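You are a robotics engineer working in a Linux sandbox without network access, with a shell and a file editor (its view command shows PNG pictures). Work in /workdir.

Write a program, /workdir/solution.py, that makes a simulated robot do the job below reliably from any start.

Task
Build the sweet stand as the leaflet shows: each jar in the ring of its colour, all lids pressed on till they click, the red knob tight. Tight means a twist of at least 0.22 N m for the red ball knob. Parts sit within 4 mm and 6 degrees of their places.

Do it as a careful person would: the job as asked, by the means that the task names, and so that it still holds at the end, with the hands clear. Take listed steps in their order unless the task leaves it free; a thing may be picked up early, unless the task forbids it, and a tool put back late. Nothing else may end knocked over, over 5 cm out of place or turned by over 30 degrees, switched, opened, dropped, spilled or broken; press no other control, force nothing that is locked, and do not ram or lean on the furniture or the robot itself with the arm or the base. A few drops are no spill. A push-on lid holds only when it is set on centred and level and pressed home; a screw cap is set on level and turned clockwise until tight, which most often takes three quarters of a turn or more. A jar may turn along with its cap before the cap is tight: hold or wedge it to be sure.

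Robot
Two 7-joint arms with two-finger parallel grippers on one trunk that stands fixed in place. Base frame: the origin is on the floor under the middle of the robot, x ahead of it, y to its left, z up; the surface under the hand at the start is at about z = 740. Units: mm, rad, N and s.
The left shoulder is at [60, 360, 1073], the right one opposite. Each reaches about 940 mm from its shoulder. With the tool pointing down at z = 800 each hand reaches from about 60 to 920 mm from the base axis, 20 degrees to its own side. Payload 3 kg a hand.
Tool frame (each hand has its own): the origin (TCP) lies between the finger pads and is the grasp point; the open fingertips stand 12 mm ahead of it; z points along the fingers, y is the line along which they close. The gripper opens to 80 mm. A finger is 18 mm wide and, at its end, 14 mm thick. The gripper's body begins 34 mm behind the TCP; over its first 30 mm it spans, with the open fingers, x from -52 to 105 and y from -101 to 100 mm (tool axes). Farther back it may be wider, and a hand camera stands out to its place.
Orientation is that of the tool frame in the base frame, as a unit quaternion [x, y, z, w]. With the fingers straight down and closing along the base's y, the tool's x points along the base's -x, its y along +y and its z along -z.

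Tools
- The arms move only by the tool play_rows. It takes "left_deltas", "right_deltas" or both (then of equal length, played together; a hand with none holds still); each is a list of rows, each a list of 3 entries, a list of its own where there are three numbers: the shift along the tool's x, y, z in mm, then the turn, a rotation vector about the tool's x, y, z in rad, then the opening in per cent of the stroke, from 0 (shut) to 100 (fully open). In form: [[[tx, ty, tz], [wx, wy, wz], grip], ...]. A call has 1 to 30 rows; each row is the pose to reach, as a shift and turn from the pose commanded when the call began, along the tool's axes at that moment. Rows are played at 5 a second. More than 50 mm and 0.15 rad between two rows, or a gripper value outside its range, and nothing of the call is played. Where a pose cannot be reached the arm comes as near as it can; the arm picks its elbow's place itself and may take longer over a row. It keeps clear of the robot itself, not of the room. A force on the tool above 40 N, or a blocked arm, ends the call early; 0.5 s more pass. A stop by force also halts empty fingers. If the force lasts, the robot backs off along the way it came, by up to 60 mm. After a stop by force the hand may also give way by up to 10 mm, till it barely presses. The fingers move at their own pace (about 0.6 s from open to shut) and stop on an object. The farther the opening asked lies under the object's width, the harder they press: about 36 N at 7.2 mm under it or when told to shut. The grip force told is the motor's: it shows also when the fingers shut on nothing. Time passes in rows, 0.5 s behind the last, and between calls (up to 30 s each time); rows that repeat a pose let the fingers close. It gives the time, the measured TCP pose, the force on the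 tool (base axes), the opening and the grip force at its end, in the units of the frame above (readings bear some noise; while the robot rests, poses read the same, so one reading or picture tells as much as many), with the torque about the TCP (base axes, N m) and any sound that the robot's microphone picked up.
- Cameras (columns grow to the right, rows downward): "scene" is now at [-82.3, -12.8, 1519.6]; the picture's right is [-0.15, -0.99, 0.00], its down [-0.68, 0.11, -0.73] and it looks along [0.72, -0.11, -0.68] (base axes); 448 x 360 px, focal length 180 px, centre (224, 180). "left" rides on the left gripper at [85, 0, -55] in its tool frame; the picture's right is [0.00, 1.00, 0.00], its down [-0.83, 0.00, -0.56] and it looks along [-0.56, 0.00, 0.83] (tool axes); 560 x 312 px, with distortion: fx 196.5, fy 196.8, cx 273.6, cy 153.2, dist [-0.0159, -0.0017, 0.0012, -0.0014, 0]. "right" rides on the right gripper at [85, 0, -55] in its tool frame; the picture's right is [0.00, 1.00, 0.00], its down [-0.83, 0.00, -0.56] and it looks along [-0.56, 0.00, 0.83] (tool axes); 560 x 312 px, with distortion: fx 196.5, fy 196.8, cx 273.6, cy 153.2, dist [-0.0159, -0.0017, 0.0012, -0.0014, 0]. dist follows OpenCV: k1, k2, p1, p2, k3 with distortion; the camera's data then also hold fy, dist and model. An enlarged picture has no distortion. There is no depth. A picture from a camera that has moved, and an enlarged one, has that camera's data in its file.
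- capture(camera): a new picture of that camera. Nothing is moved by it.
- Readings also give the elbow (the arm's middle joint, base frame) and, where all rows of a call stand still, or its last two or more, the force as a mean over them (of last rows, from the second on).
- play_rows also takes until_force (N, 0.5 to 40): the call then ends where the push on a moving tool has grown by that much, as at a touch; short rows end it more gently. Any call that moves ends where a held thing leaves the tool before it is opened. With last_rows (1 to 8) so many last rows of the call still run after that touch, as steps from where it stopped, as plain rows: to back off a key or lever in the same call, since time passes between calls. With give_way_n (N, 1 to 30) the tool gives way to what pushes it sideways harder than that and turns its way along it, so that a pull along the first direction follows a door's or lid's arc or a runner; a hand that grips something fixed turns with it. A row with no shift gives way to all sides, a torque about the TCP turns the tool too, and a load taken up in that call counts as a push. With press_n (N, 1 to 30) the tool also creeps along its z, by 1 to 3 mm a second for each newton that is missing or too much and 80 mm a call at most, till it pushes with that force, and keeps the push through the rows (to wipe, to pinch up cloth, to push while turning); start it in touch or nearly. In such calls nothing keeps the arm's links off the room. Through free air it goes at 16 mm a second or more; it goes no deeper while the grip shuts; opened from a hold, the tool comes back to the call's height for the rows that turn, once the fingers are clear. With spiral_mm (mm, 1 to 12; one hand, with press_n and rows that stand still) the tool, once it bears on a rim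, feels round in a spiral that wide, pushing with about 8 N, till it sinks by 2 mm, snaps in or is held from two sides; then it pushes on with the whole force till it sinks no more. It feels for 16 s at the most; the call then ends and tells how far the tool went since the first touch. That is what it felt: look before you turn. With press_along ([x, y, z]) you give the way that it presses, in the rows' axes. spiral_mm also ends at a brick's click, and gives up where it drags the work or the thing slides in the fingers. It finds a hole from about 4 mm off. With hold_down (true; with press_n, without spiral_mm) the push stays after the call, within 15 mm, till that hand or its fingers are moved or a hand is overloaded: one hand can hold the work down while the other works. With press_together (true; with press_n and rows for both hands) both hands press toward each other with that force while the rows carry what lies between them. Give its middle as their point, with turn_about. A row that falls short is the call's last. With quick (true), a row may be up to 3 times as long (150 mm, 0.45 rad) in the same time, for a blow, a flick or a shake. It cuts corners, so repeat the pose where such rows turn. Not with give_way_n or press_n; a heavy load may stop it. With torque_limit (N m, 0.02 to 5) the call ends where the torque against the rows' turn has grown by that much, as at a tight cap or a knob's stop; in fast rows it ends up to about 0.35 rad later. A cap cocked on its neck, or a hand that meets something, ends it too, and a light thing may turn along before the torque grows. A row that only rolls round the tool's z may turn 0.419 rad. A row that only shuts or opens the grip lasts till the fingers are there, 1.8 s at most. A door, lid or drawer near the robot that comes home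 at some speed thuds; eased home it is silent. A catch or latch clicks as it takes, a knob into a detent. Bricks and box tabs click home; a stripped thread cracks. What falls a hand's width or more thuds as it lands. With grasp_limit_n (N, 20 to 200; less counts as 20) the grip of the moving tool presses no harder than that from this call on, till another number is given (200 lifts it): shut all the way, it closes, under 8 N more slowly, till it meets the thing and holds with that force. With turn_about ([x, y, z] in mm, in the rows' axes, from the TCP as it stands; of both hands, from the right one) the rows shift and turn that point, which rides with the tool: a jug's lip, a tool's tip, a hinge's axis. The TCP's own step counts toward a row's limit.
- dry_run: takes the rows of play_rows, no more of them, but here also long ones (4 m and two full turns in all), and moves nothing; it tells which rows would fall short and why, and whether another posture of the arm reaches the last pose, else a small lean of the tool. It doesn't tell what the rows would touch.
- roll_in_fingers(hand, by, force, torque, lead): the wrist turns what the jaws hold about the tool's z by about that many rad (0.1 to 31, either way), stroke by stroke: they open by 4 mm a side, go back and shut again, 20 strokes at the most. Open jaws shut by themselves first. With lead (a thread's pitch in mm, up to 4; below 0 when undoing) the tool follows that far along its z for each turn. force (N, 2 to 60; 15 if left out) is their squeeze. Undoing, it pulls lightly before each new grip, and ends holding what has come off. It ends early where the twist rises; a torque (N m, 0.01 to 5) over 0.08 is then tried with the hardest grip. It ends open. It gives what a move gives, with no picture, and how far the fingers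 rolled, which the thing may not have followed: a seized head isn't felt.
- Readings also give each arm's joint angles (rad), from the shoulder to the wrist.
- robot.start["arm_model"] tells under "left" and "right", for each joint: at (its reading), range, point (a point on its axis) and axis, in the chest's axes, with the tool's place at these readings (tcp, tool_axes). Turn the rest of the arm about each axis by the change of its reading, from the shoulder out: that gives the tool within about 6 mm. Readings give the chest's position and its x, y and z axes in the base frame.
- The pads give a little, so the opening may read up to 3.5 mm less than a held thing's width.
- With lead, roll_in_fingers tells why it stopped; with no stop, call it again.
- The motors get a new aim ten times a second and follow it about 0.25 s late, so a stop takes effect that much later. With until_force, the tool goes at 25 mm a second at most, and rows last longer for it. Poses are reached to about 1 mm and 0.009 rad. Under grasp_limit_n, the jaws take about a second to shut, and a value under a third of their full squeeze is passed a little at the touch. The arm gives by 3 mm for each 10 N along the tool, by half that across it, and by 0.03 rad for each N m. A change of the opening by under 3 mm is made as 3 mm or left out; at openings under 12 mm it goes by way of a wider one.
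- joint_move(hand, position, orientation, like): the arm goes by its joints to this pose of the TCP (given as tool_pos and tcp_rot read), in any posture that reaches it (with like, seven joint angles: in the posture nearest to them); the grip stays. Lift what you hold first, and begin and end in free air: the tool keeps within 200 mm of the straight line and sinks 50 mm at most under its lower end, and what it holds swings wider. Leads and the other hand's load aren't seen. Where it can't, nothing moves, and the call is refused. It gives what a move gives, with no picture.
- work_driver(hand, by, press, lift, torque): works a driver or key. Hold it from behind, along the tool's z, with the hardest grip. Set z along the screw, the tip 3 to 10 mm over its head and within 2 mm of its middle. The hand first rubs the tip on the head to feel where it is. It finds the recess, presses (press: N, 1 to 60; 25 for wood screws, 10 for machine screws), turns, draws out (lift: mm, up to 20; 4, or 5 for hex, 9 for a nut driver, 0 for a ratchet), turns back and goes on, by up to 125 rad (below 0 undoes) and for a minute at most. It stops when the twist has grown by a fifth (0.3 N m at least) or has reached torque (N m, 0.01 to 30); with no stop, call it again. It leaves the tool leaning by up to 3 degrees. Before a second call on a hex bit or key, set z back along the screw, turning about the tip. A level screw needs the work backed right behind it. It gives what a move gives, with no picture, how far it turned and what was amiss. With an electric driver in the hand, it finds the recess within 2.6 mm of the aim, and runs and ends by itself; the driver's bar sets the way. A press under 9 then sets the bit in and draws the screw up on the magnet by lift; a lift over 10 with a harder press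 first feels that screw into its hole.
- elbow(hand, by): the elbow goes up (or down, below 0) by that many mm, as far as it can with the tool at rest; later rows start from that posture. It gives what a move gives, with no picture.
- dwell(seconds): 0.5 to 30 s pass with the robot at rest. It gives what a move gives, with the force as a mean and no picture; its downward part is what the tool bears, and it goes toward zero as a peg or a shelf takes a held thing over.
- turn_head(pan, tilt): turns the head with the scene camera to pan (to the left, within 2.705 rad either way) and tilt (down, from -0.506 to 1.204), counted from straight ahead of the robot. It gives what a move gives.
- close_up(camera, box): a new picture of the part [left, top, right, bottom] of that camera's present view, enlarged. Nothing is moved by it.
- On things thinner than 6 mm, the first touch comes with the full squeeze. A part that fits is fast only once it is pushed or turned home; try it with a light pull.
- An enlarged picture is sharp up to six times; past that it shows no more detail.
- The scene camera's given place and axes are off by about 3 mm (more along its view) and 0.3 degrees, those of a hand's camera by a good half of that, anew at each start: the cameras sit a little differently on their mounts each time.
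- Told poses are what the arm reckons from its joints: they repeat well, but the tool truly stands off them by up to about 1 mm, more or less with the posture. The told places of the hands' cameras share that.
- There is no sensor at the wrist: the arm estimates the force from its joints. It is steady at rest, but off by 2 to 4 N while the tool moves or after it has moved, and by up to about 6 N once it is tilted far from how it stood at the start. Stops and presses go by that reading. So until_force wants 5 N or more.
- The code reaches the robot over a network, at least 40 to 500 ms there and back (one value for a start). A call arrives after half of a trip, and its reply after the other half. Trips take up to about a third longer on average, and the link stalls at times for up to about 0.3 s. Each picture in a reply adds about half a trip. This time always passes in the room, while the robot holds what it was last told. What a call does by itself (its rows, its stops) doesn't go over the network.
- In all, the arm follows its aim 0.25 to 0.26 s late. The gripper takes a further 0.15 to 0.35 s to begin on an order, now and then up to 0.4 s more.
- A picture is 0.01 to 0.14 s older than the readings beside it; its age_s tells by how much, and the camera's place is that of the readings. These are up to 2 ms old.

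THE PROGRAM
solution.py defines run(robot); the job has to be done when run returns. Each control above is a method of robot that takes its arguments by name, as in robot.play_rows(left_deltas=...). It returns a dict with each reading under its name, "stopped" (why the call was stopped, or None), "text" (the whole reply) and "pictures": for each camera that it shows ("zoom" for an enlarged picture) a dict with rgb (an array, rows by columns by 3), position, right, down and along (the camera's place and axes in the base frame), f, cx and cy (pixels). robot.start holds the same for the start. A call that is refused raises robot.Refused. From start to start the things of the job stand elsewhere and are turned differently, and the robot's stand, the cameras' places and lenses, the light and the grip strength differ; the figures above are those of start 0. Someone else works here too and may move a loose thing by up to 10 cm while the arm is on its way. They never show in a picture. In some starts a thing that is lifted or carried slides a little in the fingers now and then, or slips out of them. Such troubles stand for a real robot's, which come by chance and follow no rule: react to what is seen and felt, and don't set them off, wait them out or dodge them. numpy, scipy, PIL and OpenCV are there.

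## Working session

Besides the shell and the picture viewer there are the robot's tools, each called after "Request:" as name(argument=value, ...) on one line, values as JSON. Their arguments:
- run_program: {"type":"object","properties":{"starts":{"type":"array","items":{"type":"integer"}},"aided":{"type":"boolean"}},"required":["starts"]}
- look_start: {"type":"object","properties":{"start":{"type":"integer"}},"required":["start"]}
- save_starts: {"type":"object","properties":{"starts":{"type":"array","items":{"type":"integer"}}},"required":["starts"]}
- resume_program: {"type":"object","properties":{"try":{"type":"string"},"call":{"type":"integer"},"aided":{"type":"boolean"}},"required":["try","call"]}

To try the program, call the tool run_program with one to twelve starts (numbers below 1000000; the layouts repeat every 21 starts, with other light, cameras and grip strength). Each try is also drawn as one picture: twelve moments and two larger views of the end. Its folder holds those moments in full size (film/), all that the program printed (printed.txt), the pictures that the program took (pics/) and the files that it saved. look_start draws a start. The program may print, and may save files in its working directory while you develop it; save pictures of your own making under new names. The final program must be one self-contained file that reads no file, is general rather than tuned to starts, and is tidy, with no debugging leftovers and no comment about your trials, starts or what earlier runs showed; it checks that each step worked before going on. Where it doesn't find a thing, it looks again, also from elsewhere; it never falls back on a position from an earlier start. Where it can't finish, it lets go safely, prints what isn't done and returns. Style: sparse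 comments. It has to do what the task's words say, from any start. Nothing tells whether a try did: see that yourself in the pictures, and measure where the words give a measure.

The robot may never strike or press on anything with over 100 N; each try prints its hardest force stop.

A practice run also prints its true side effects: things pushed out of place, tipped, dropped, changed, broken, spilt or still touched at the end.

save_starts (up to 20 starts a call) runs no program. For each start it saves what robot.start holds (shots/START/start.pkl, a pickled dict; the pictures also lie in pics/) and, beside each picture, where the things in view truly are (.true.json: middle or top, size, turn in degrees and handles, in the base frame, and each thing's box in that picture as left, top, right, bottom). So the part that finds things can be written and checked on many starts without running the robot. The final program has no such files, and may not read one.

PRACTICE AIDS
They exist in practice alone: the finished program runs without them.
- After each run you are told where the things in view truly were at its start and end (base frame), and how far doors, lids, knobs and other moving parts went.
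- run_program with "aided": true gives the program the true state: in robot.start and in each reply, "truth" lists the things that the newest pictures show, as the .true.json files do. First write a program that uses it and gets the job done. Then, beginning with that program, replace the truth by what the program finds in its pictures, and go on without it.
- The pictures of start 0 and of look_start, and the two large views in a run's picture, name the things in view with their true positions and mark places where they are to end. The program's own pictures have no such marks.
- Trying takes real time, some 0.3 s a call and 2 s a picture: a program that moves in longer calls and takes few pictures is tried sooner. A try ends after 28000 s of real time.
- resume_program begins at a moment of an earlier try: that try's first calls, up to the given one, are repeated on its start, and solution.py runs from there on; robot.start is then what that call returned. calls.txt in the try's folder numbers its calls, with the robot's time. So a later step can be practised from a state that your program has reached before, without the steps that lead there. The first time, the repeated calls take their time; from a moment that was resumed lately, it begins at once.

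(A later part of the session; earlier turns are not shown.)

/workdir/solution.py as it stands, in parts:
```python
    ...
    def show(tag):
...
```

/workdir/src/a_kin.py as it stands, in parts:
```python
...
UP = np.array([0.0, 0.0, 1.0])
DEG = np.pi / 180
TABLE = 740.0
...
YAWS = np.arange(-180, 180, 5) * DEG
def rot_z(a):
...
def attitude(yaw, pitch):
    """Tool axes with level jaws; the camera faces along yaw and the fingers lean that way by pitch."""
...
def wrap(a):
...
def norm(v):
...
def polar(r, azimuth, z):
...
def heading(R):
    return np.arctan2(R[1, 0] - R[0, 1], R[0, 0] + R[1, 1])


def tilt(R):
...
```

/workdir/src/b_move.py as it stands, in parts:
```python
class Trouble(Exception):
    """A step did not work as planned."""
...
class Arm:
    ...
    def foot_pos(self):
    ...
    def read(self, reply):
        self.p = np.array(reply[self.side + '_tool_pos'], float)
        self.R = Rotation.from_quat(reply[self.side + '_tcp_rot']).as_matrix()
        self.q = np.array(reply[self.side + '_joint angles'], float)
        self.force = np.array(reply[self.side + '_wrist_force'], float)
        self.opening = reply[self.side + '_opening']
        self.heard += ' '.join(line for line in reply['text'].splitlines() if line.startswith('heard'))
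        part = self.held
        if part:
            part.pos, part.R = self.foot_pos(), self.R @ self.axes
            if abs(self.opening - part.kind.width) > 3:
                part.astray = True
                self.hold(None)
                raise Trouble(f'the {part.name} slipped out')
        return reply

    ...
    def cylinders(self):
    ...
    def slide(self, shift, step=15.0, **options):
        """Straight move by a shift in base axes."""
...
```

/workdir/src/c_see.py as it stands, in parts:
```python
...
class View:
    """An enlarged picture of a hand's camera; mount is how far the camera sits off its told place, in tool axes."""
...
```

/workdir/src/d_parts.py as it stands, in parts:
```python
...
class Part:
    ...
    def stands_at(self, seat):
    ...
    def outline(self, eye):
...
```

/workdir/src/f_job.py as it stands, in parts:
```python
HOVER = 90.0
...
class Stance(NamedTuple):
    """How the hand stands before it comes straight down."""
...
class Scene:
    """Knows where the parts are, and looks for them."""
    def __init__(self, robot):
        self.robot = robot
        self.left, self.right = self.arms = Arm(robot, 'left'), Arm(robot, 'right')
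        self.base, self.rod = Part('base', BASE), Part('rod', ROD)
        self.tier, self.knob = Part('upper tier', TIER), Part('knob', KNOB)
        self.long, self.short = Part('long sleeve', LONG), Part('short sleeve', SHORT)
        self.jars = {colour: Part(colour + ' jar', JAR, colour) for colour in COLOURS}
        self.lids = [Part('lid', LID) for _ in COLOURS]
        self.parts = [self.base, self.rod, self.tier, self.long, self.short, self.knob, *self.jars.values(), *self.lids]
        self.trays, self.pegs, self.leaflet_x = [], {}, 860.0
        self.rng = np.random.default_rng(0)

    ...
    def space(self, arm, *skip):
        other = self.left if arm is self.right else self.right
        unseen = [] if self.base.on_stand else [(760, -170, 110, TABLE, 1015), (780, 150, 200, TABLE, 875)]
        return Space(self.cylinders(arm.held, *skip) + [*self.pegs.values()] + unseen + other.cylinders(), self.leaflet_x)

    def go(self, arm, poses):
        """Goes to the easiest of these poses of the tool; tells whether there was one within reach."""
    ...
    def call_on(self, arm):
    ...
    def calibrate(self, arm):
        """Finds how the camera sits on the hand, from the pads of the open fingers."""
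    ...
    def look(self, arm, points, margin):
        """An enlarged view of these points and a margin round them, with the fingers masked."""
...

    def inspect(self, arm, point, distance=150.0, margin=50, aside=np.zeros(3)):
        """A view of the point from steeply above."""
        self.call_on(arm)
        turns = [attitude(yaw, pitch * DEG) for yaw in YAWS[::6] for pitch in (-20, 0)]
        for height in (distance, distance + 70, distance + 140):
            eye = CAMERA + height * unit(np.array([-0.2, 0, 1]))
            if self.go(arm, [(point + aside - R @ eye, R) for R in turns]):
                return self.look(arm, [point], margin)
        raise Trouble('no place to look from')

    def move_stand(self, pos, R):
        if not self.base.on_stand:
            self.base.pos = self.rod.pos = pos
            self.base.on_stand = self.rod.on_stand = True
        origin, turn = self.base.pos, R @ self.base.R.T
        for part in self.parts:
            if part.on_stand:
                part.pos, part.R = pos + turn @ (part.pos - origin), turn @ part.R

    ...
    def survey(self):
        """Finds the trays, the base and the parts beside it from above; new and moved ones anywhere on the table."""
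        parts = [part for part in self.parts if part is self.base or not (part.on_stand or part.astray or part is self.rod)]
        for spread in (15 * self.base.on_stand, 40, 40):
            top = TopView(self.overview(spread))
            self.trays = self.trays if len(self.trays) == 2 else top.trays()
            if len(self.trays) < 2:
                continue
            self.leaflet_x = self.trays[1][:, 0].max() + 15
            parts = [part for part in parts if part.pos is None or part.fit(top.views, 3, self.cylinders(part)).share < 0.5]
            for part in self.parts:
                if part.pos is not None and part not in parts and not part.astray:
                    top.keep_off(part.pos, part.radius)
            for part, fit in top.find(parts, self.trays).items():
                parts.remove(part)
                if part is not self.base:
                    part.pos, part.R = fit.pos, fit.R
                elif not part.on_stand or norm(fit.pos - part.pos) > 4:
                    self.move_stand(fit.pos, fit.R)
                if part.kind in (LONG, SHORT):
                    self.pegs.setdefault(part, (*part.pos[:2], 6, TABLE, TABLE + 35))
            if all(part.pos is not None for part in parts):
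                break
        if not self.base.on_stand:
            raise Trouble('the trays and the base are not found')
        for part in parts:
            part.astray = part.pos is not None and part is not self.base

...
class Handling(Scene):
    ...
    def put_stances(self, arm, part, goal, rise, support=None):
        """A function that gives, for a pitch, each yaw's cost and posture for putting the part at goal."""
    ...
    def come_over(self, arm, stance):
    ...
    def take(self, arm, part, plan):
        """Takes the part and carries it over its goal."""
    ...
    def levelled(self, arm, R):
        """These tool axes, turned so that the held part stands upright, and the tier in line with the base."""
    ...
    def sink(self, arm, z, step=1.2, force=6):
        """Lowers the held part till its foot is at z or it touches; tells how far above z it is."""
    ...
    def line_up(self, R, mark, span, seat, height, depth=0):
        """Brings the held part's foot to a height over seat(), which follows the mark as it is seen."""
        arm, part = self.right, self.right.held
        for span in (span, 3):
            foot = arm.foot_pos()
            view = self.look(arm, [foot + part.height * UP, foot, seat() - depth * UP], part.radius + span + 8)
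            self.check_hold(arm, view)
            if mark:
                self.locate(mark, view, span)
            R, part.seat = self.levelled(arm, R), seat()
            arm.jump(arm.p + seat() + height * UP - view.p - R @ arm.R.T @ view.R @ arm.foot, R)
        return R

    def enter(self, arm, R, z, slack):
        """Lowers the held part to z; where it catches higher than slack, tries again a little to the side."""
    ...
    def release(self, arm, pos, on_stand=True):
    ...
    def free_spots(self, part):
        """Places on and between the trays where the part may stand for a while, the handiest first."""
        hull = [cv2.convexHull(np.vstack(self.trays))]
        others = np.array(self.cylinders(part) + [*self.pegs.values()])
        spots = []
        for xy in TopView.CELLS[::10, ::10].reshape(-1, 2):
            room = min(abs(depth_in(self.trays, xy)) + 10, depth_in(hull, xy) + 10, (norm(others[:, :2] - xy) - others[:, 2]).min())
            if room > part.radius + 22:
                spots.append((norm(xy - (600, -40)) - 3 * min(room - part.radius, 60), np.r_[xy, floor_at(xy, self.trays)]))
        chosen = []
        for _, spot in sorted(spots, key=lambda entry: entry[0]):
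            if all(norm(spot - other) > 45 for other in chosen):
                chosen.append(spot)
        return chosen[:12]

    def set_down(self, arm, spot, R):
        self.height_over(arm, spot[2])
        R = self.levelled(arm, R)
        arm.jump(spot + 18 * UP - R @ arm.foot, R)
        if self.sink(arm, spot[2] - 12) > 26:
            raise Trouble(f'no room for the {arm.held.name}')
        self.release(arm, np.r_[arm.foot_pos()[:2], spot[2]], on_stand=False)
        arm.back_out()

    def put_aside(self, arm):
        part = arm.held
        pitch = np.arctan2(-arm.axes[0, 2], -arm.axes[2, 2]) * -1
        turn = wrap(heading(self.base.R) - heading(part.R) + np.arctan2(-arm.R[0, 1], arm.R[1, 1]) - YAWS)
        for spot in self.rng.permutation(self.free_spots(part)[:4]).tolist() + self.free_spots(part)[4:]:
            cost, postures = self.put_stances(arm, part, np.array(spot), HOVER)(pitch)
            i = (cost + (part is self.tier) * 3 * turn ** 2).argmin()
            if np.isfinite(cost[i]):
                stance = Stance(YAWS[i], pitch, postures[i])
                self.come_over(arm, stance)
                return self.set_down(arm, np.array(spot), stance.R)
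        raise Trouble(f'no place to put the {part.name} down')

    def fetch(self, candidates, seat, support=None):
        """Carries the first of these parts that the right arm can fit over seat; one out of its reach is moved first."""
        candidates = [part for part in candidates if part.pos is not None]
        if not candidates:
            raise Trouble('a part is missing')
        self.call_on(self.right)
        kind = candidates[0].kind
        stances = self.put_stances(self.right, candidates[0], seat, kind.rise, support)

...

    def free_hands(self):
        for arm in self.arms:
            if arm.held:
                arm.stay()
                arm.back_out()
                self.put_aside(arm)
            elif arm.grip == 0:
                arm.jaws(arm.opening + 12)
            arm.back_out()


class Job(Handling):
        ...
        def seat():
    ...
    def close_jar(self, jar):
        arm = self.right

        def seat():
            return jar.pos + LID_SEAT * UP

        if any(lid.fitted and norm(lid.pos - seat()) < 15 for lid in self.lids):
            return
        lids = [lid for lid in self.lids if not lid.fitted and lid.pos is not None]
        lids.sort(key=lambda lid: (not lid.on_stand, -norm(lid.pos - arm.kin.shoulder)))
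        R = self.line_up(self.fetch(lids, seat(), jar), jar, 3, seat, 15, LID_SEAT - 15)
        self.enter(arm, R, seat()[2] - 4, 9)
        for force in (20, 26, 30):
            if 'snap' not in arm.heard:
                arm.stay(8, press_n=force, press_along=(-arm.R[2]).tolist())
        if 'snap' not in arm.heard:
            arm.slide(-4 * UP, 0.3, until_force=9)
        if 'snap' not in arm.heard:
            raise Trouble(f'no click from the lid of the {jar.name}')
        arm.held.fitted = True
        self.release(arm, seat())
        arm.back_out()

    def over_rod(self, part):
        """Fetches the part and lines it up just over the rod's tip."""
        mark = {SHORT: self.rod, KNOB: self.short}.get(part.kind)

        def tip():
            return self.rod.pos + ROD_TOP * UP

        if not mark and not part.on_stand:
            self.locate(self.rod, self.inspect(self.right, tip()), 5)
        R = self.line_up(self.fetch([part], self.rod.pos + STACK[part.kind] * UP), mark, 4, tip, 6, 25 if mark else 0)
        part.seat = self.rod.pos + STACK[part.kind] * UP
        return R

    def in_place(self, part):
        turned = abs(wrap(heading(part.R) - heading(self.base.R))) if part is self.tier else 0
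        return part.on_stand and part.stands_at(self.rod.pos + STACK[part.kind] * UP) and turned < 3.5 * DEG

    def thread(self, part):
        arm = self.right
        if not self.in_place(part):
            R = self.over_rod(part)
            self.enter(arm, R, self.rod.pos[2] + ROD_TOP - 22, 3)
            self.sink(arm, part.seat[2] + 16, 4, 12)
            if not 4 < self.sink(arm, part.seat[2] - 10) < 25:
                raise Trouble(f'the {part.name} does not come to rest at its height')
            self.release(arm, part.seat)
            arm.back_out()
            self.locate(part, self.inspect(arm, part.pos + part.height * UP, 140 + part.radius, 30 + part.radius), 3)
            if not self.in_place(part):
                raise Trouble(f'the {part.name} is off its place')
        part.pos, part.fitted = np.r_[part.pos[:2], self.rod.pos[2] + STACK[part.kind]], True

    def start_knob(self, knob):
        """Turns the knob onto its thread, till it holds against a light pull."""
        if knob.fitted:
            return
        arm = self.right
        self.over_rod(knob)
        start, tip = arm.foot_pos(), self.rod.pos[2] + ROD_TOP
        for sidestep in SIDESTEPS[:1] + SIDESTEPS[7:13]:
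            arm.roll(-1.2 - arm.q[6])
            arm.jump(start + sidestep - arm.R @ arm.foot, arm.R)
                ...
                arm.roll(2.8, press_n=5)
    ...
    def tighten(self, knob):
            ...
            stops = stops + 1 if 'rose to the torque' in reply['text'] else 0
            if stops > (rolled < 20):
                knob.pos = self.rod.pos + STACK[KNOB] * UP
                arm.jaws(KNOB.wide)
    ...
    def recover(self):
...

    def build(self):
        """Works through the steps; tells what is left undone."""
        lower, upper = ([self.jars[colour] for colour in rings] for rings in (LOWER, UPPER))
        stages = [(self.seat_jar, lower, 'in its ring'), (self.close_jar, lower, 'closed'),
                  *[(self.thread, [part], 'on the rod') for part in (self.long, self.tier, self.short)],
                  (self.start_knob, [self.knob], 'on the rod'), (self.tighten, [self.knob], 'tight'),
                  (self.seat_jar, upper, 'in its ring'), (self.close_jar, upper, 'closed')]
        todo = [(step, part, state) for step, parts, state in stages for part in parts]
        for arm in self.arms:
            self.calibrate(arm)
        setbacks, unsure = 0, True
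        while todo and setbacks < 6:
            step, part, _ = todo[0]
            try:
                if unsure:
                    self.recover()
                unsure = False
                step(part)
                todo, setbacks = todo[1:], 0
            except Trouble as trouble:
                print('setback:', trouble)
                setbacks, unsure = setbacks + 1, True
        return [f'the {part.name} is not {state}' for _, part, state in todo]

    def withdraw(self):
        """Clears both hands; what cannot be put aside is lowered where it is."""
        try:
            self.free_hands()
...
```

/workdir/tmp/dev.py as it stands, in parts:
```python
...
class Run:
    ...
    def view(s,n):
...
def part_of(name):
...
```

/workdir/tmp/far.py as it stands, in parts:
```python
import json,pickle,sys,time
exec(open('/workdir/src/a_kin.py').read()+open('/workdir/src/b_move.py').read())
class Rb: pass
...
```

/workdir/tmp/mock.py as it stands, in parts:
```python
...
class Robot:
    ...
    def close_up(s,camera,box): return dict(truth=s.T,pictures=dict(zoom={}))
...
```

```bash
cd /workdir && export OPENBLAS_NUM_THREADS=1; cat > tmp/ed.py <<'E'
def sub(path, pairs):
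    s=open(path).read()
    for a,b in pairs:
        assert s.count(a)==1,(path,a,s.count(a))
        s=s.replace(a,b)
    open(path,'w').write(s)
def between(path,a,b,new):
    s=open(path).read(); assert s.count(a)==1,a; i=s.index(a); j=s.index(b,i) if b else len(s)
    open(path,'w').write(s[:i]+new+s[j:])
E
python3 - <<'E'
exec(open('tmp/ed.py').read())
F='src/f_job.py'
sub('src/b_move.py',[("if abs(self.opening - part.kind.width) > 3:","if self.opening < 0.6 * part.kind.width:")])
between(F,"    def inspect(self","    def move_stand",'''    def inspect(self, arm, point, height=150.0, margin=50, aside=polar(28, 180, 0)):
        """A view of the point from a height over it and a little aside."""
        self.call_on(arm)
        for height in (height, height + 60, height + 120):
            eye = point + aside + height * UP
            turns = attitude(YAWS[::4], np.arctan2(-aside @ rot_z(YAWS[::4]), height)[:, 0] - 19 * DEG)
            if self.go(arm, [(eye - R @ CAMERA, R) for R in turns]):
                return self.look(arm, [point], margin)
        raise Trouble('no place to look from')

''')
between(F,"    def put_aside(self","    def fetch(self",'''    def put_aside(self, arm):
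        part = arm.held
        pitch = np.arctan2(-arm.axes[0, 2], -arm.axes[2, 2])
        turn = wrap(heading(self.base.R) - heading(attitude(YAWS, pitch + 0 * YAWS) @ arm.axes))
        for spot in self.free_spots(part):
            cost, postures = self.put_stances(arm, part, spot, HOVER)(pitch)
            i = (cost + (part is self.tier) * 3 * turn ** 2).argmin()
            if np.isfinite(cost[i]):
                stance = Stance(YAWS[i], pitch, postures[i])
                self.come_over(arm, stance)
                return self.set_down(arm, spot, stance.R)
        raise Trouble(f'no place to put the {part.name} down')

''')
between(F,"    def fetch(self","    def free_hands",'''    def move_closer(self, part, stances):
        """Stands the part on a spot from which the right arm can fit it; tells whether there was a way."""
        for spot in self.free_spots(part):
            if self.plan(self.right, part, spot, self.base.R, part.kind.pitches, stances):
                for arm in self.arms if part.pos[1] > -150 else [self.right]:
                    self.call_on(arm)
                    plan = self.plan(arm, part, part.pos, part.R, (0, 10, 20, 30, 40, -20), self.put_stances(arm, part, spot, HOVER))
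                    if plan:
                        self.take(arm, part, plan)
                        self.set_down(arm, spot, plan[1].R)
                        return True
                self.call_on(self.right)
        part.misses += 1
        return False

    def fetch(self, candidates, seat, support=None):
        """Carries the first of these parts that the right arm can fit over seat, and gives the tool's axes there."""
        candidates = [part for part in candidates if part.pos is not None]
        if not candidates:
            raise Trouble('a part is missing')
        for attempt in range(2):
            self.call_on(self.right)
            stances = self.put_stances(self.right, candidates[0], seat, candidates[0].kind.rise, support)
            for part in candidates:
                plan = self.plan(self.right, part, part.pos, part.R, part.kind.pitches, stances)
                if plan:
                    part.seat = seat
                    self.take(self.right, part, plan)
                    return plan[1].R
            if attempt or not any(self.move_closer(part, stances) for part in candidates):
                break
        raise Trouble(f'no way to fetch the {part.name}')

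''')
between(F,"    def build(self","    def withdraw",'''    def build(self):
        """Works through the steps; tells what is left undone."""
        lower, upper = ([self.jars[colour] for colour in rings] for rings in (LOWER, UPPER))
        stages = [(self.seat_jar, lower[:], 'in its ring'), (self.close_jar, lower, 'closed'),
                  *[(self.thread, [part], 'on the rod') for part in (self.long, self.tier, self.short)],
                  (self.start_knob, [self.knob], 'on the rod'), (self.tighten, [self.knob], 'tight'),
                  (self.seat_jar, upper[:], 'in its ring'), (self.close_jar, upper, 'closed')]
        for arm in self.arms:
            self.calibrate(arm)
        setbacks, unsure = 0, True
        for step, parts, _ in stages:
            while parts and setbacks < 6:
                try:
                    if unsure:
                        self.recover()
                    unsure = False
                    step(parts[0])
                    parts.pop(0)
                    setbacks = 0
                except Trouble as trouble:
                    print('setback:', trouble)
                    setbacks, unsure = setbacks + 1, True
                    if setbacks % 2 == 0:
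                        parts.append(parts.pop(0))
        return [f'the {part.name} is not {state}' for _, parts, state in stages for part in parts]

''')
sub('src/a_kin.py',[("np.arctan2(R[1, 0] - R[0, 1], R[0, 0] + R[1, 1])","np.arctan2(R[..., 1, 0] - R[..., 0, 1], R[..., 0, 0] + R[..., 1, 1])")])
sub(F,[("R, part.seat = self.levelled(arm, R), seat()","R = self.levelled(arm, R)"),
("self.trays, self.pegs, self.leaflet_x","self.trays, self.obstacles, self.leaflet_x"),
("self.cylinders(arm.held, *skip) + [*self.pegs.values()] + unseen","self.cylinders(arm.held, *skip) + [*self.obstacles.values()] + unseen"),
("self.pegs.setdefault(part, (*part.pos[:2], 6, TABLE, TABLE + 35))","self.obstacles.setdefault('peg of the ' + part.name, (*part.pos[:2], 6, TABLE, TABLE + 35))"),
("np.array(self.cylinders(part) + [*self.pegs.values()])","np.array(self.cylinders(part) + [*self.obstacles.values()])"),
("""            raise Trouble(f'no room for the {arm.held.name}')""","""            self.obstacles['touched'] = (*spot[:2], 30, TABLE, arm.foot_pos()[2])
            raise Trouble(f'no room for the {arm.held.name}')"""),
("""                if part.pos is not None and part not in parts and not part.astray:
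""","""                if part.pos is not None and part not in parts and not part.astray and (part is self.base or not part.on_stand):
"""),
("""        arm.held.fitted = True
""","""        arm.slide(0.25 * max(0, arm.force[2]) * UP)
        arm.held.fitted = True
"""),
("""            return self.rod.pos + ROD_TOP * UP

        if not mark""","""            return np.r_[(mark or self.rod).pos[:2], TABLE + ROD_TOP]

        if not mark"""),
("""        R = self.line_up(self.fetch([part], self.rod.pos + STACK[part.kind] * UP), mark, 4, tip, 6, 25 if mark else 0)
        part.seat = self.rod.pos + STACK[part.kind] * UP
        return R
""","""        return self.line_up(self.fetch([part], self.place(part)), mark, 4, tip, 6, 25 if mark else 0)
"""),
("""    def over_rod(self, part):""","""    def place(self, part):
        return self.rod.pos + STACK[part.kind] * UP

    def over_rod(self, part):"""),
("part.stands_at(self.rod.pos + STACK[part.kind] * UP)","part.stands_at(self.place(part))"),
("""        arm = self.right
        if not self.in_place(part):
            R = self.over_rod(part)
            self.enter(arm, R, self.rod.pos[2] + ROD_TOP - 22, 3)
            self.sink(arm, part.seat[2] + 16, 4, 12)
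            if not 4 < self.sink(arm, part.seat[2] - 10) < 25:""","""        arm, level = self.right, self.place(part)[2]
        if not self.in_place(part):
            self.enter(arm, self.over_rod(part), TABLE + ROD_TOP - 22, 3)
            self.sink(arm, level + 16, 4, 12)
            if not 4 < self.sink(arm, level - 10) < 25:"""),
("            self.release(arm, part.seat)\n","            self.release(arm, self.place(part))\n"),
("""self.inspect(arm, part.pos + part.height * UP, 140 + part.radius, 30 + part.radius), 3)""",
 """self.inspect(arm, part.pos + part.height * UP, 1140 - level - part.height, 25 + part.radius), 3)"""),
("np.r_[part.pos[:2], self.rod.pos[2] + STACK[part.kind]], True","np.r_[part.pos[:2], level], True"),
("arm.foot_pos(), self.rod.pos[2] + ROD_TOP\n","arm.foot_pos(), TABLE + ROD_TOP\n"),
("            if stops > (rolled < 20):\n                knob.pos = self.rod.pos + STACK[KNOB] * UP","            if stops >= (1 if rolled > 20 else 2):\n                knob.pos = self.place(knob)"),
])
E
cat > src/z_log.py <<'E'


import pickle, time, sys, traceback
np.set_printoptions(precision=1, suppress=True, linewidth=200)
LOG, ST = [], dict(n=0, truth=[], t=0.0)
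OUT = open('log.txt', 'w')
def say(*a): print(*a, file=OUT, flush=True)
_print = print
def print(*a): _print(f'[{ST["t"]:.0f}]', *a); say(f'[{ST["t"]:.0f}] >>>', *a)
_match, _read, _View, _call = match, Arm.read, View.__init__, Arm.call
def picture(self, arm, box):
    o = self.robot.close_up(camera=arm.side, box=[int(round(e)) for e in box]); ST['n'] += 1
    ST['truth'] = o.get('truth') or []; p = o['pictures']['zoom']
    if 'heard' in o['text']: say('    ! in picture', o['text'])
    LOG.append(dict(k='pic', n=ST['n'], side=arm.side, opening=arm.opening, p=arm.p, R=arm.R, truth=ST['truth'], mount=arm.mount, held=arm.held and arm.held.name, t=ST['t'],
                    cam={k: v for k, v in p.items() if k != 'rgb'}, by=[f.name for f in traceback.extract_stack()[-7:-1]]))
    return p
Scene.picture = picture
def vinit(self, p, m): _View(self, p, m); self.n = ST['n']
View.__init__ = vinit
def true_of(part, pos):
    key = {'base': 'stand base', 'rod': 'stand base', 'upper tier': 'upper tier', 'long sleeve': 'long', 'short sleeve': 'short', 'lid': 'jar lid', 'knob': 'knob'}.get(part, part.split()[0] + ' sweet')
    c = [t for t in ST['truth'] if key in t['name']]
    if not c: return None
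    P = lambda t: np.array([*t['centre'][:2], t['foot_top_z'][0]])
    t = min(c, key=lambda t: norm(P(t) - pos))
    return None if part == 'lid' and norm(P(t) - pos) > 30 else (P(t), t['yaw'] + 90, t['tilt'])
def match(views, outline, pos, R, motions, spans, blockers=()):
    out = _match(views, outline, pos, R, motions, spans, blockers)
    f = sys._getframe(1); by = f.f_code.co_name
    if by == 'fit': by = f.f_back.f_code.co_name
    name = outline.__self__.name if hasattr(outline, '__self__') else outline.__name__
    tr = true_of(name, out[0])
    LOG.append(dict(k='match', by=by, name=name, outline=outline.__name__, ns=[v.n for v in views], pos=pos, R=R, motions=motions, spans=spans, blockers=blockers if by != 'fit_freely' else (), out=tuple(out), true=tr))
    if by not in ('survey', '<listcomp>', 'fit_freely') and not (by == 'refine' and ST['n'] < 12) or by == 'fit_freely' and out[2] > 0.4:
        e = '' if tr is None else f'err {out[0] - tr[0]} prior {pos - tr[0]}' + (f' yaw {wrap(heading(out[1]) - tr[1] * DEG) / DEG:.1f}' if name in ('base', 'upper tier') else '') + (f' truetilt {tr[2]}' if tr[2] else '')
        say(f'    #{views[0].n} {by} {name} share {out[2]:.2f}{"" if out[3] else " hidden"} moved {out[0] - pos} tilt {tilt(out[1]) / DEG:.1f} {e}')
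    return out
def read(self, reply):
    ST['t'] = reply['time']
    x = [l for l in reply['text'].split('\n') if l.startswith('heard') or 'left the tool' in l or 'short' in l or 'limit' in l or 'rolled' in l or 'twist' in l or 'block' in l]
    if x: say('    !', ST['t'], x, reply[self.side + '_tool_pos'], reply[self.side + '_opening'], [f.name for f in traceback.extract_stack()[-7:-2]])
    if any('limit' in l or 'thud' in l or 'crack' in l for l in x): print(x)
    return _read(self, reply)
Arm.read = read
def call(self, tool, **k):
    try: return _call(self, tool, **k)
    except Refusal as e: say('    ! refused', e, self.p, self.q.tolist(), k); raise
Arm.call = call
def traced(cls, name, show):
    f = getattr(cls, name)
    def g(self, *a, **k):
        t = time.process_time(); r = f(self, *a, **k); say(f'  [{ST["t"]:.0f}] {name}', show(self, a, r), f'cpu {time.process_time() - t:.1f}'); return r
    setattr(cls, name, g)
traced(Handling, 'plan', lambda s, a, r: (a[0].side, a[1].name, a[2].round().tolist(), r and [round(x / DEG) for x in (r[0].pitch, r[1].pitch, r[0].yaw, r[1].yaw)]))
traced(Handling, 'take', lambda s, a, r: (a[0].side, a[1].name, a[0].opening))
traced(Handling, 'sink', lambda s, a, r: f'{a[1]:.0f} {r:.1f} force {a[0].force}')
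traced(Scene, 'survey', lambda s, a, r: [p.name for p in s.parts if p.pos is None or p.astray])
traced(Scene, 'search', lambda s, a, r: (a[0].name, a[0].pos, tilt(a[0].R) / DEG))
for n in ('seat_jar', 'close_jar', 'thread', 'start_knob', 'tighten'): traced(Job, n, lambda s, a, r: a[0].name + ' DONE')
_run = run
def run(robot):
    try: _run(robot)
    finally: pickle.dump(LOG, open('log.pkl', 'wb')); print('cpu', round(time.process_time()))
E
cat > build.sh <<'E'
#!/bin/sh
cd /workdir
cat src/[a-f]_*.py > solution.py
[ "$1" = log ] && cat src/z_log.py >> solution.py
python3 -c "import ast;ast.parse(open('/workdir/solution.py').read())" && wc solution.py
E
./build.sh; python3 -m pyflakes solution.py 2>&1 | head
cat > tmp/rep2.py <<'E'
exec(open('/workdir/tmp/dev.py').read())
import collections
S=collections.defaultdict(list); rng=np.random.default_rng(0)
for n in ['011_start0']+[f'012_start{s}' for s in (1,2,4,7,9)]:
    r=Run(n); used={m['ns'][0] for m in r.matches}
    last=None
    for d in r.log:
        if d['k']=='match' and d['name']=='long sleeve' and d['by']=='locate': last=d['out'][0]
        if d['k']=='pic' and d['n'] not in used and 'take' in d['by'] and last is not None:
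            p=Part('l',LONG); p.pos=last; v=r.view(d['n']); f=p.fit([v],2); p.pos=last+polar(25,rng.uniform(0,360),0)
            print(n,d['n'],'long side view',round(f.share,2),f.in_view,f.pos-last,'bad',round(p.fit([v],2).share,2))
    seen=set()
    for m in r.matches:
        if m['ns'][0] in seen and m['by']=='check_hold': continue
        if m['by']=='check_hold': seen.add(m['ns'][0])
        d=r.pics[m['ns'][0]]; name=m['name']; tr=m['true']
        if tr is not None and norm(tr[0]-m['pos'])>12: continue
        v=r.view(m['ns'][0]); by=[b for b in d['by'] if b in('take','line_up','seat_jar','close_jar','inspect')][-1:]
        p=part_of(name); p.pos,p.R=m['pos'],m['R']
        if m['by']=='find_rod':
            p=Part('rod',ROD); p.pos=m['pos']; name='rod/'+str(d['held']).split()[0]
            if d['held']=='knob': p=Part('s',SHORT); p.pos=m['pos']+201*UP; tr=tr and (tr[0]+201*UP,)
            f=p.fit([v],4,[b for b in m['blockers'] if b[2]!=10 or d['held']!='knob'])
        elif m['by']=='check_hold': f=match([v],p.outline,m['pos'],m['R'],m['motions'],m['spans'])
        elif name.endswith('jar') and by!=['take']: f=p.fit([v],3,m['blockers'])
        else: f=p.fit([v],max(5,m['spans'][0]),m['blockers'])
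        e=f.pos-(tr[0] if tr else m['pos']); fw=np.cross(v.R[:,1],UP); e=np.array([e@fw,e@v.R[:,1],e[2]])
        key=(m['by'],name.split()[-1] if 'sleeve' not in name else name,*by)
        if not f.in_view: S[key+('hidden',)].append([0,0,0,0]); continue
        S[key].append([*e,f.share])
        if (norm(e[:2])>2.2 and tr) or f.share<.48: print(n,m['ns'],key,m['name'],e,round(f.share,2))
for k,v in sorted(S.items()):
    v=np.array(v); print(k,len(v),'mean',v[:,:3].mean(0).round(1),'sd',v[:,:3].std(0).round(1),'share min/med %.2f %.2f'%(v[:,3].min(),np.median(v[:,3])))
E
python3 tmp/rep2.py
```

```text
 1394  8674 67314 solution.py
python3.13: No module named pyflakes
011_start0 77 long side view 0.79 True [-0.27  0.26  0.  ] bad 0.1
011_start0 78 long side view 0.69 True [0.   0.12 0.  ] bad 0.25
012_start1 67 long side view 0.98 True [ 0.81 -0.37  0.  ] bad 0.17
012_start1 68 long side view 0.71 True [0.11 0.02 0.  ] bad 0.26
012_start1 [87] ('locate', 'short sleeve', 'take') short sleeve [-2.73  0.27  0.  ] 0.71
012_start1 [113] ('check_hold', 'jar', 'line_up') purple jar [-0.37 -0.73 -0.62] 0.41
012_start1 [113] ('locate', 'tier', 'line_up') upper tier [-1.63 -1.49  0.  ] 0.99
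012_start1 [114] ('check_hold', 'jar', 'line_up') purple jar [-0.56 -0.57  0.92] 0.34
012_start1 [129] ('check_hold', 'lid', 'line_up') lid [ 0.02 -0.   -0.03] 0.21
012_start2 81 long side view 0.79 True [-0.29 -0.09  0.  ] bad 0.09
012_start2 82 long side view 0.82 True [ 0.06 -0.24  0.  ] bad 0.12
012_start2 95 long side view 0.79 True [-0.22  0.3   0.  ] bad 0.13
012_start2 96 long side view 0.74 True [0.18 0.16 0.  ] bad 0.1
012_start2 [56] ('locate', 'lid', 'take') lid [-1.79 -2.57  0.  ] 0.11
012_start2 [78] ('locate', 'long sleeve', 'take') long sleeve [-2.14 -0.64  0.  ] 0.81
012_start2 [148] ('check_hold', 'lid', 'line_up') lid [ 0.03 -0.    0.03] 0.28
012_start4 81 long side view 0.58 True [-0.2   0.13  0.  ] bad 0.1
012_start4 82 long side view 0.6 True [ 0.06 -0.02  0.  ] bad 0.2
012_start4 94 long side view 0.61 True [-0.09  0.5   0.  ] bad 0.2
012_start4 95 long side view 0.55 True [0.2  0.54 0.  ] bad 0.52
012_start4 [12] ('locate', 'jar', 'take') blue jar [ 4.68  1.26 -4.  ] 0.49
012_start4 [13] ('locate', 'jar', 'take') blue jar [ 2.66  0.36 -4.  ] 0.52
012_start4 [23] ('locate', 'jar', 'take') blue jar [ 4.53  1.3  -4.  ] 0.5
012_start4 [24] ('locate', 'jar', 'take') blue jar [ 2.69  0.49 -4.  ] 0.46
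012_start4 [53] ('check_hold', 'lid', 'line_up') lid [-2.32 -0.46  3.57] 0.43
012_start4 [53] ('locate', 'jar', 'line_up') blue jar [0.15 0.01 0.  ] 0.44
012_start4 [130] ('check_hold', 'jar', 'line_up') purple jar [ 0.26 -0.24  0.44] 0.37
012_start4 [131] ('check_hold', 'jar', 'line_up') purple jar [ 0.43 -0.82  1.26] 0.42
012_start4 [149] ('check_hold', 'lid', 'line_up') lid [-0.03  0.   -0.1 ] 0.26
012_start7 67 long side view 0.85 True [-0.01 -0.2   0.  ] bad 0.13
012_start7 68 long side view 0.84 True [0.17 0.06 0.  ] bad 0.21
012_start7 [59] ('check_hold', 'lid', 'line_up') lid [-1.1   0.   -0.97] 0.23
012_start7 [107] ('check_hold', 'jar', 'line_up') pink jar [-0.84  0.91  4.59] 0.28
012_start7 [113] ('check_hold', 'lid', 'line_up') lid [ 0.1   0.01 -0.13] 0.33
012_start7 [117] ('check_hold', 'lid', 'line_up') lid [-0.89  0.01 -1.47] 0.13
012_start9 78 long side view 0.62 True [-0.4  -0.44  0.  ] bad 0.11
012_start9 79 long side view 0.64 True [ 0.05 -0.58  0.  ] bad 0.13
012_start9 [122] ('check_hold', 'jar', 'line_up') purple jar [-0.48  0.22  0.53] 0.39
012_start9 [140] ('check_hold', 'lid', 'line_up') lid [ 0.09 -0.04 -0.18] 0.33
('check_hold', 'jar') 5 mean [-0.8  0.4  0.4] sd [0.3 0.2 1. ] share min/med 0.62 0.77
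('check_hold', 'jar', 'line_up') 90 mean [-0.3 -0.2  0.2] sd [0.8 0.5 0.8] share min/med 0.28 0.72
('check_hold', 'jar', 'seat_jar') 4 mean [-1.1  0.4  0.5] sd [0.3 0.2 0.3] share min/med 0.66 0.67
('check_hold', 'knob') 5 mean [-0.4 -0.  -0.8] sd [0.3 0.  0.4] share min/med 0.66 0.73
('check_hold', 'knob', 'line_up') 10 mean [-0.3  0.  -0.4] sd [0.3 0.  0.4] share min/med 0.64 0.77
('check_hold', 'lid', 'line_up') 78 mean [-0.1 -0.1 -0.2] sd [0.5 0.3 0.6] share min/med 0.13 0.87
('check_hold', 'long sleeve') 15 mean [-0.6  0.2 -0.2] sd [0.8 0.3 0.5] share min/med 0.71 0.78
('check_hold', 'long sleeve', 'line_up') 12 mean [-0.3  0.3 -0.5] sd [0.5 0.4 0.6] share min/med 0.80 0.91
('check_hold', 'short sleeve') 22 mean [-0.5 -0.5 -0.6] sd [0.7 0.5 0.4] share min/med 0.54 0.76
('check_hold', 'short sleeve', 'line_up') 10 mean [-0.7 -0.5 -0.2] sd [0.6 0.6 0.5] share min/med 0.60 0.73
('check_hold', 'tier') 13 mean [ 0.9  0.2 -1. ] sd [0.6 0.3 0.6] share min/med 0.66 0.75
('check_hold', 'tier', 'line_up') 12 mean [ 0.6  0.3 -0.1] sd [0.7 0.4 1.6] share min/med 0.74 0.79
('find_rod', 'rod/None', 'inspect') 14 mean [0.3 0.1 0. ] sd [0.5 0.4 0. ] share min/med 0.62 0.78
('find_rod', 'rod/knob', 'line_up') 10 mean [-0.5  0.3  0. ] sd [0.6 0.4 0. ] share min/med 0.68 0.74
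('find_rod', 'rod/short', 'line_up') 10 mean [0.1 0.  0. ] sd [0.4 0.6 0. ] share min/med 0.49 0.75
('locate', 'base', 'line_up') 60 mean [0.1 0.  0. ] sd [0.6 0.6 0. ] share min/med 0.51 0.78
('locate', 'jar', 'line_up') 68 mean [-0.1 -0.1  0. ] sd [0.4 0.5 0. ] share min/med 0.44 0.73
('locate', 'jar', 'line_up', 'hidden') 10 mean [0. 0. 0.] sd [0. 0. 0.] share min/med 0.00 0.00
('locate', 'jar', 'seat_jar') 42 mean [-0.3 -0.2  0. ] sd [0.6 0.5 0. ] share min/med 0.54 0.78
('locate', 'jar', 'seat_jar', 'hidden') 3 mean [0. 0. 0.] sd [0. 0. 0.] share min/med 0.00 0.00
('locate', 'jar', 'take') 104 mean [-0.2 -0.2 -0.4] sd [1.  0.5 1.2] share min/med 0.46 0.82
('locate', 'knob', 'take') 20 mean [-0.6  0.1  0. ] sd [0.6 0.8 0. ] share min/med 0.67 0.85
('locate', 'lid', 'close_jar') 31 mean [ 0.1 -0.   0. ] sd [0.5 0.5 0. ] share min/med 0.73 0.83
('locate', 'lid', 'close_jar', 'hidden') 3 mean [0. 0. 0.] sd [0. 0. 0.] share min/med 0.00 0.00
('locate', 'lid', 'take') 80 mean [ 0.1 -0.2  0. ] sd [0.7 0.6 0. ] share min/med 0.11 0.92
('locate', 'long sleeve', 'inspect') 8 mean [-0.1  0.   0. ] sd [0.5 0.6 0. ] share min/med 0.88 0.96
('locate', 'long sleeve', 'take') 12 mean [-0.8  0.   0. ] sd [0.7 0.5 0. ] share min/med 0.75 0.87
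('locate', 'short sleeve', 'take') 16 mean [-0.9 -0.3  0. ] sd [0.8 0.4 0. ] share min/med 0.64 0.86
('locate', 'tier', 'inspect') 5 mean [0.4 0.  0. ] sd [0.9 0.5 0. ] share min/med 0.52 0.54
('locate', 'tier', 'line_up') 30 mean [-0.2 -0.3  0. ] sd [0.8 0.5 0. ] share min/med 0.57 0.75
('locate', 'tier', 'take') 12 mean [0.7 0.2 0. ] sd [0.6 0.5 0. ] share min/med 0.52 0.75
```

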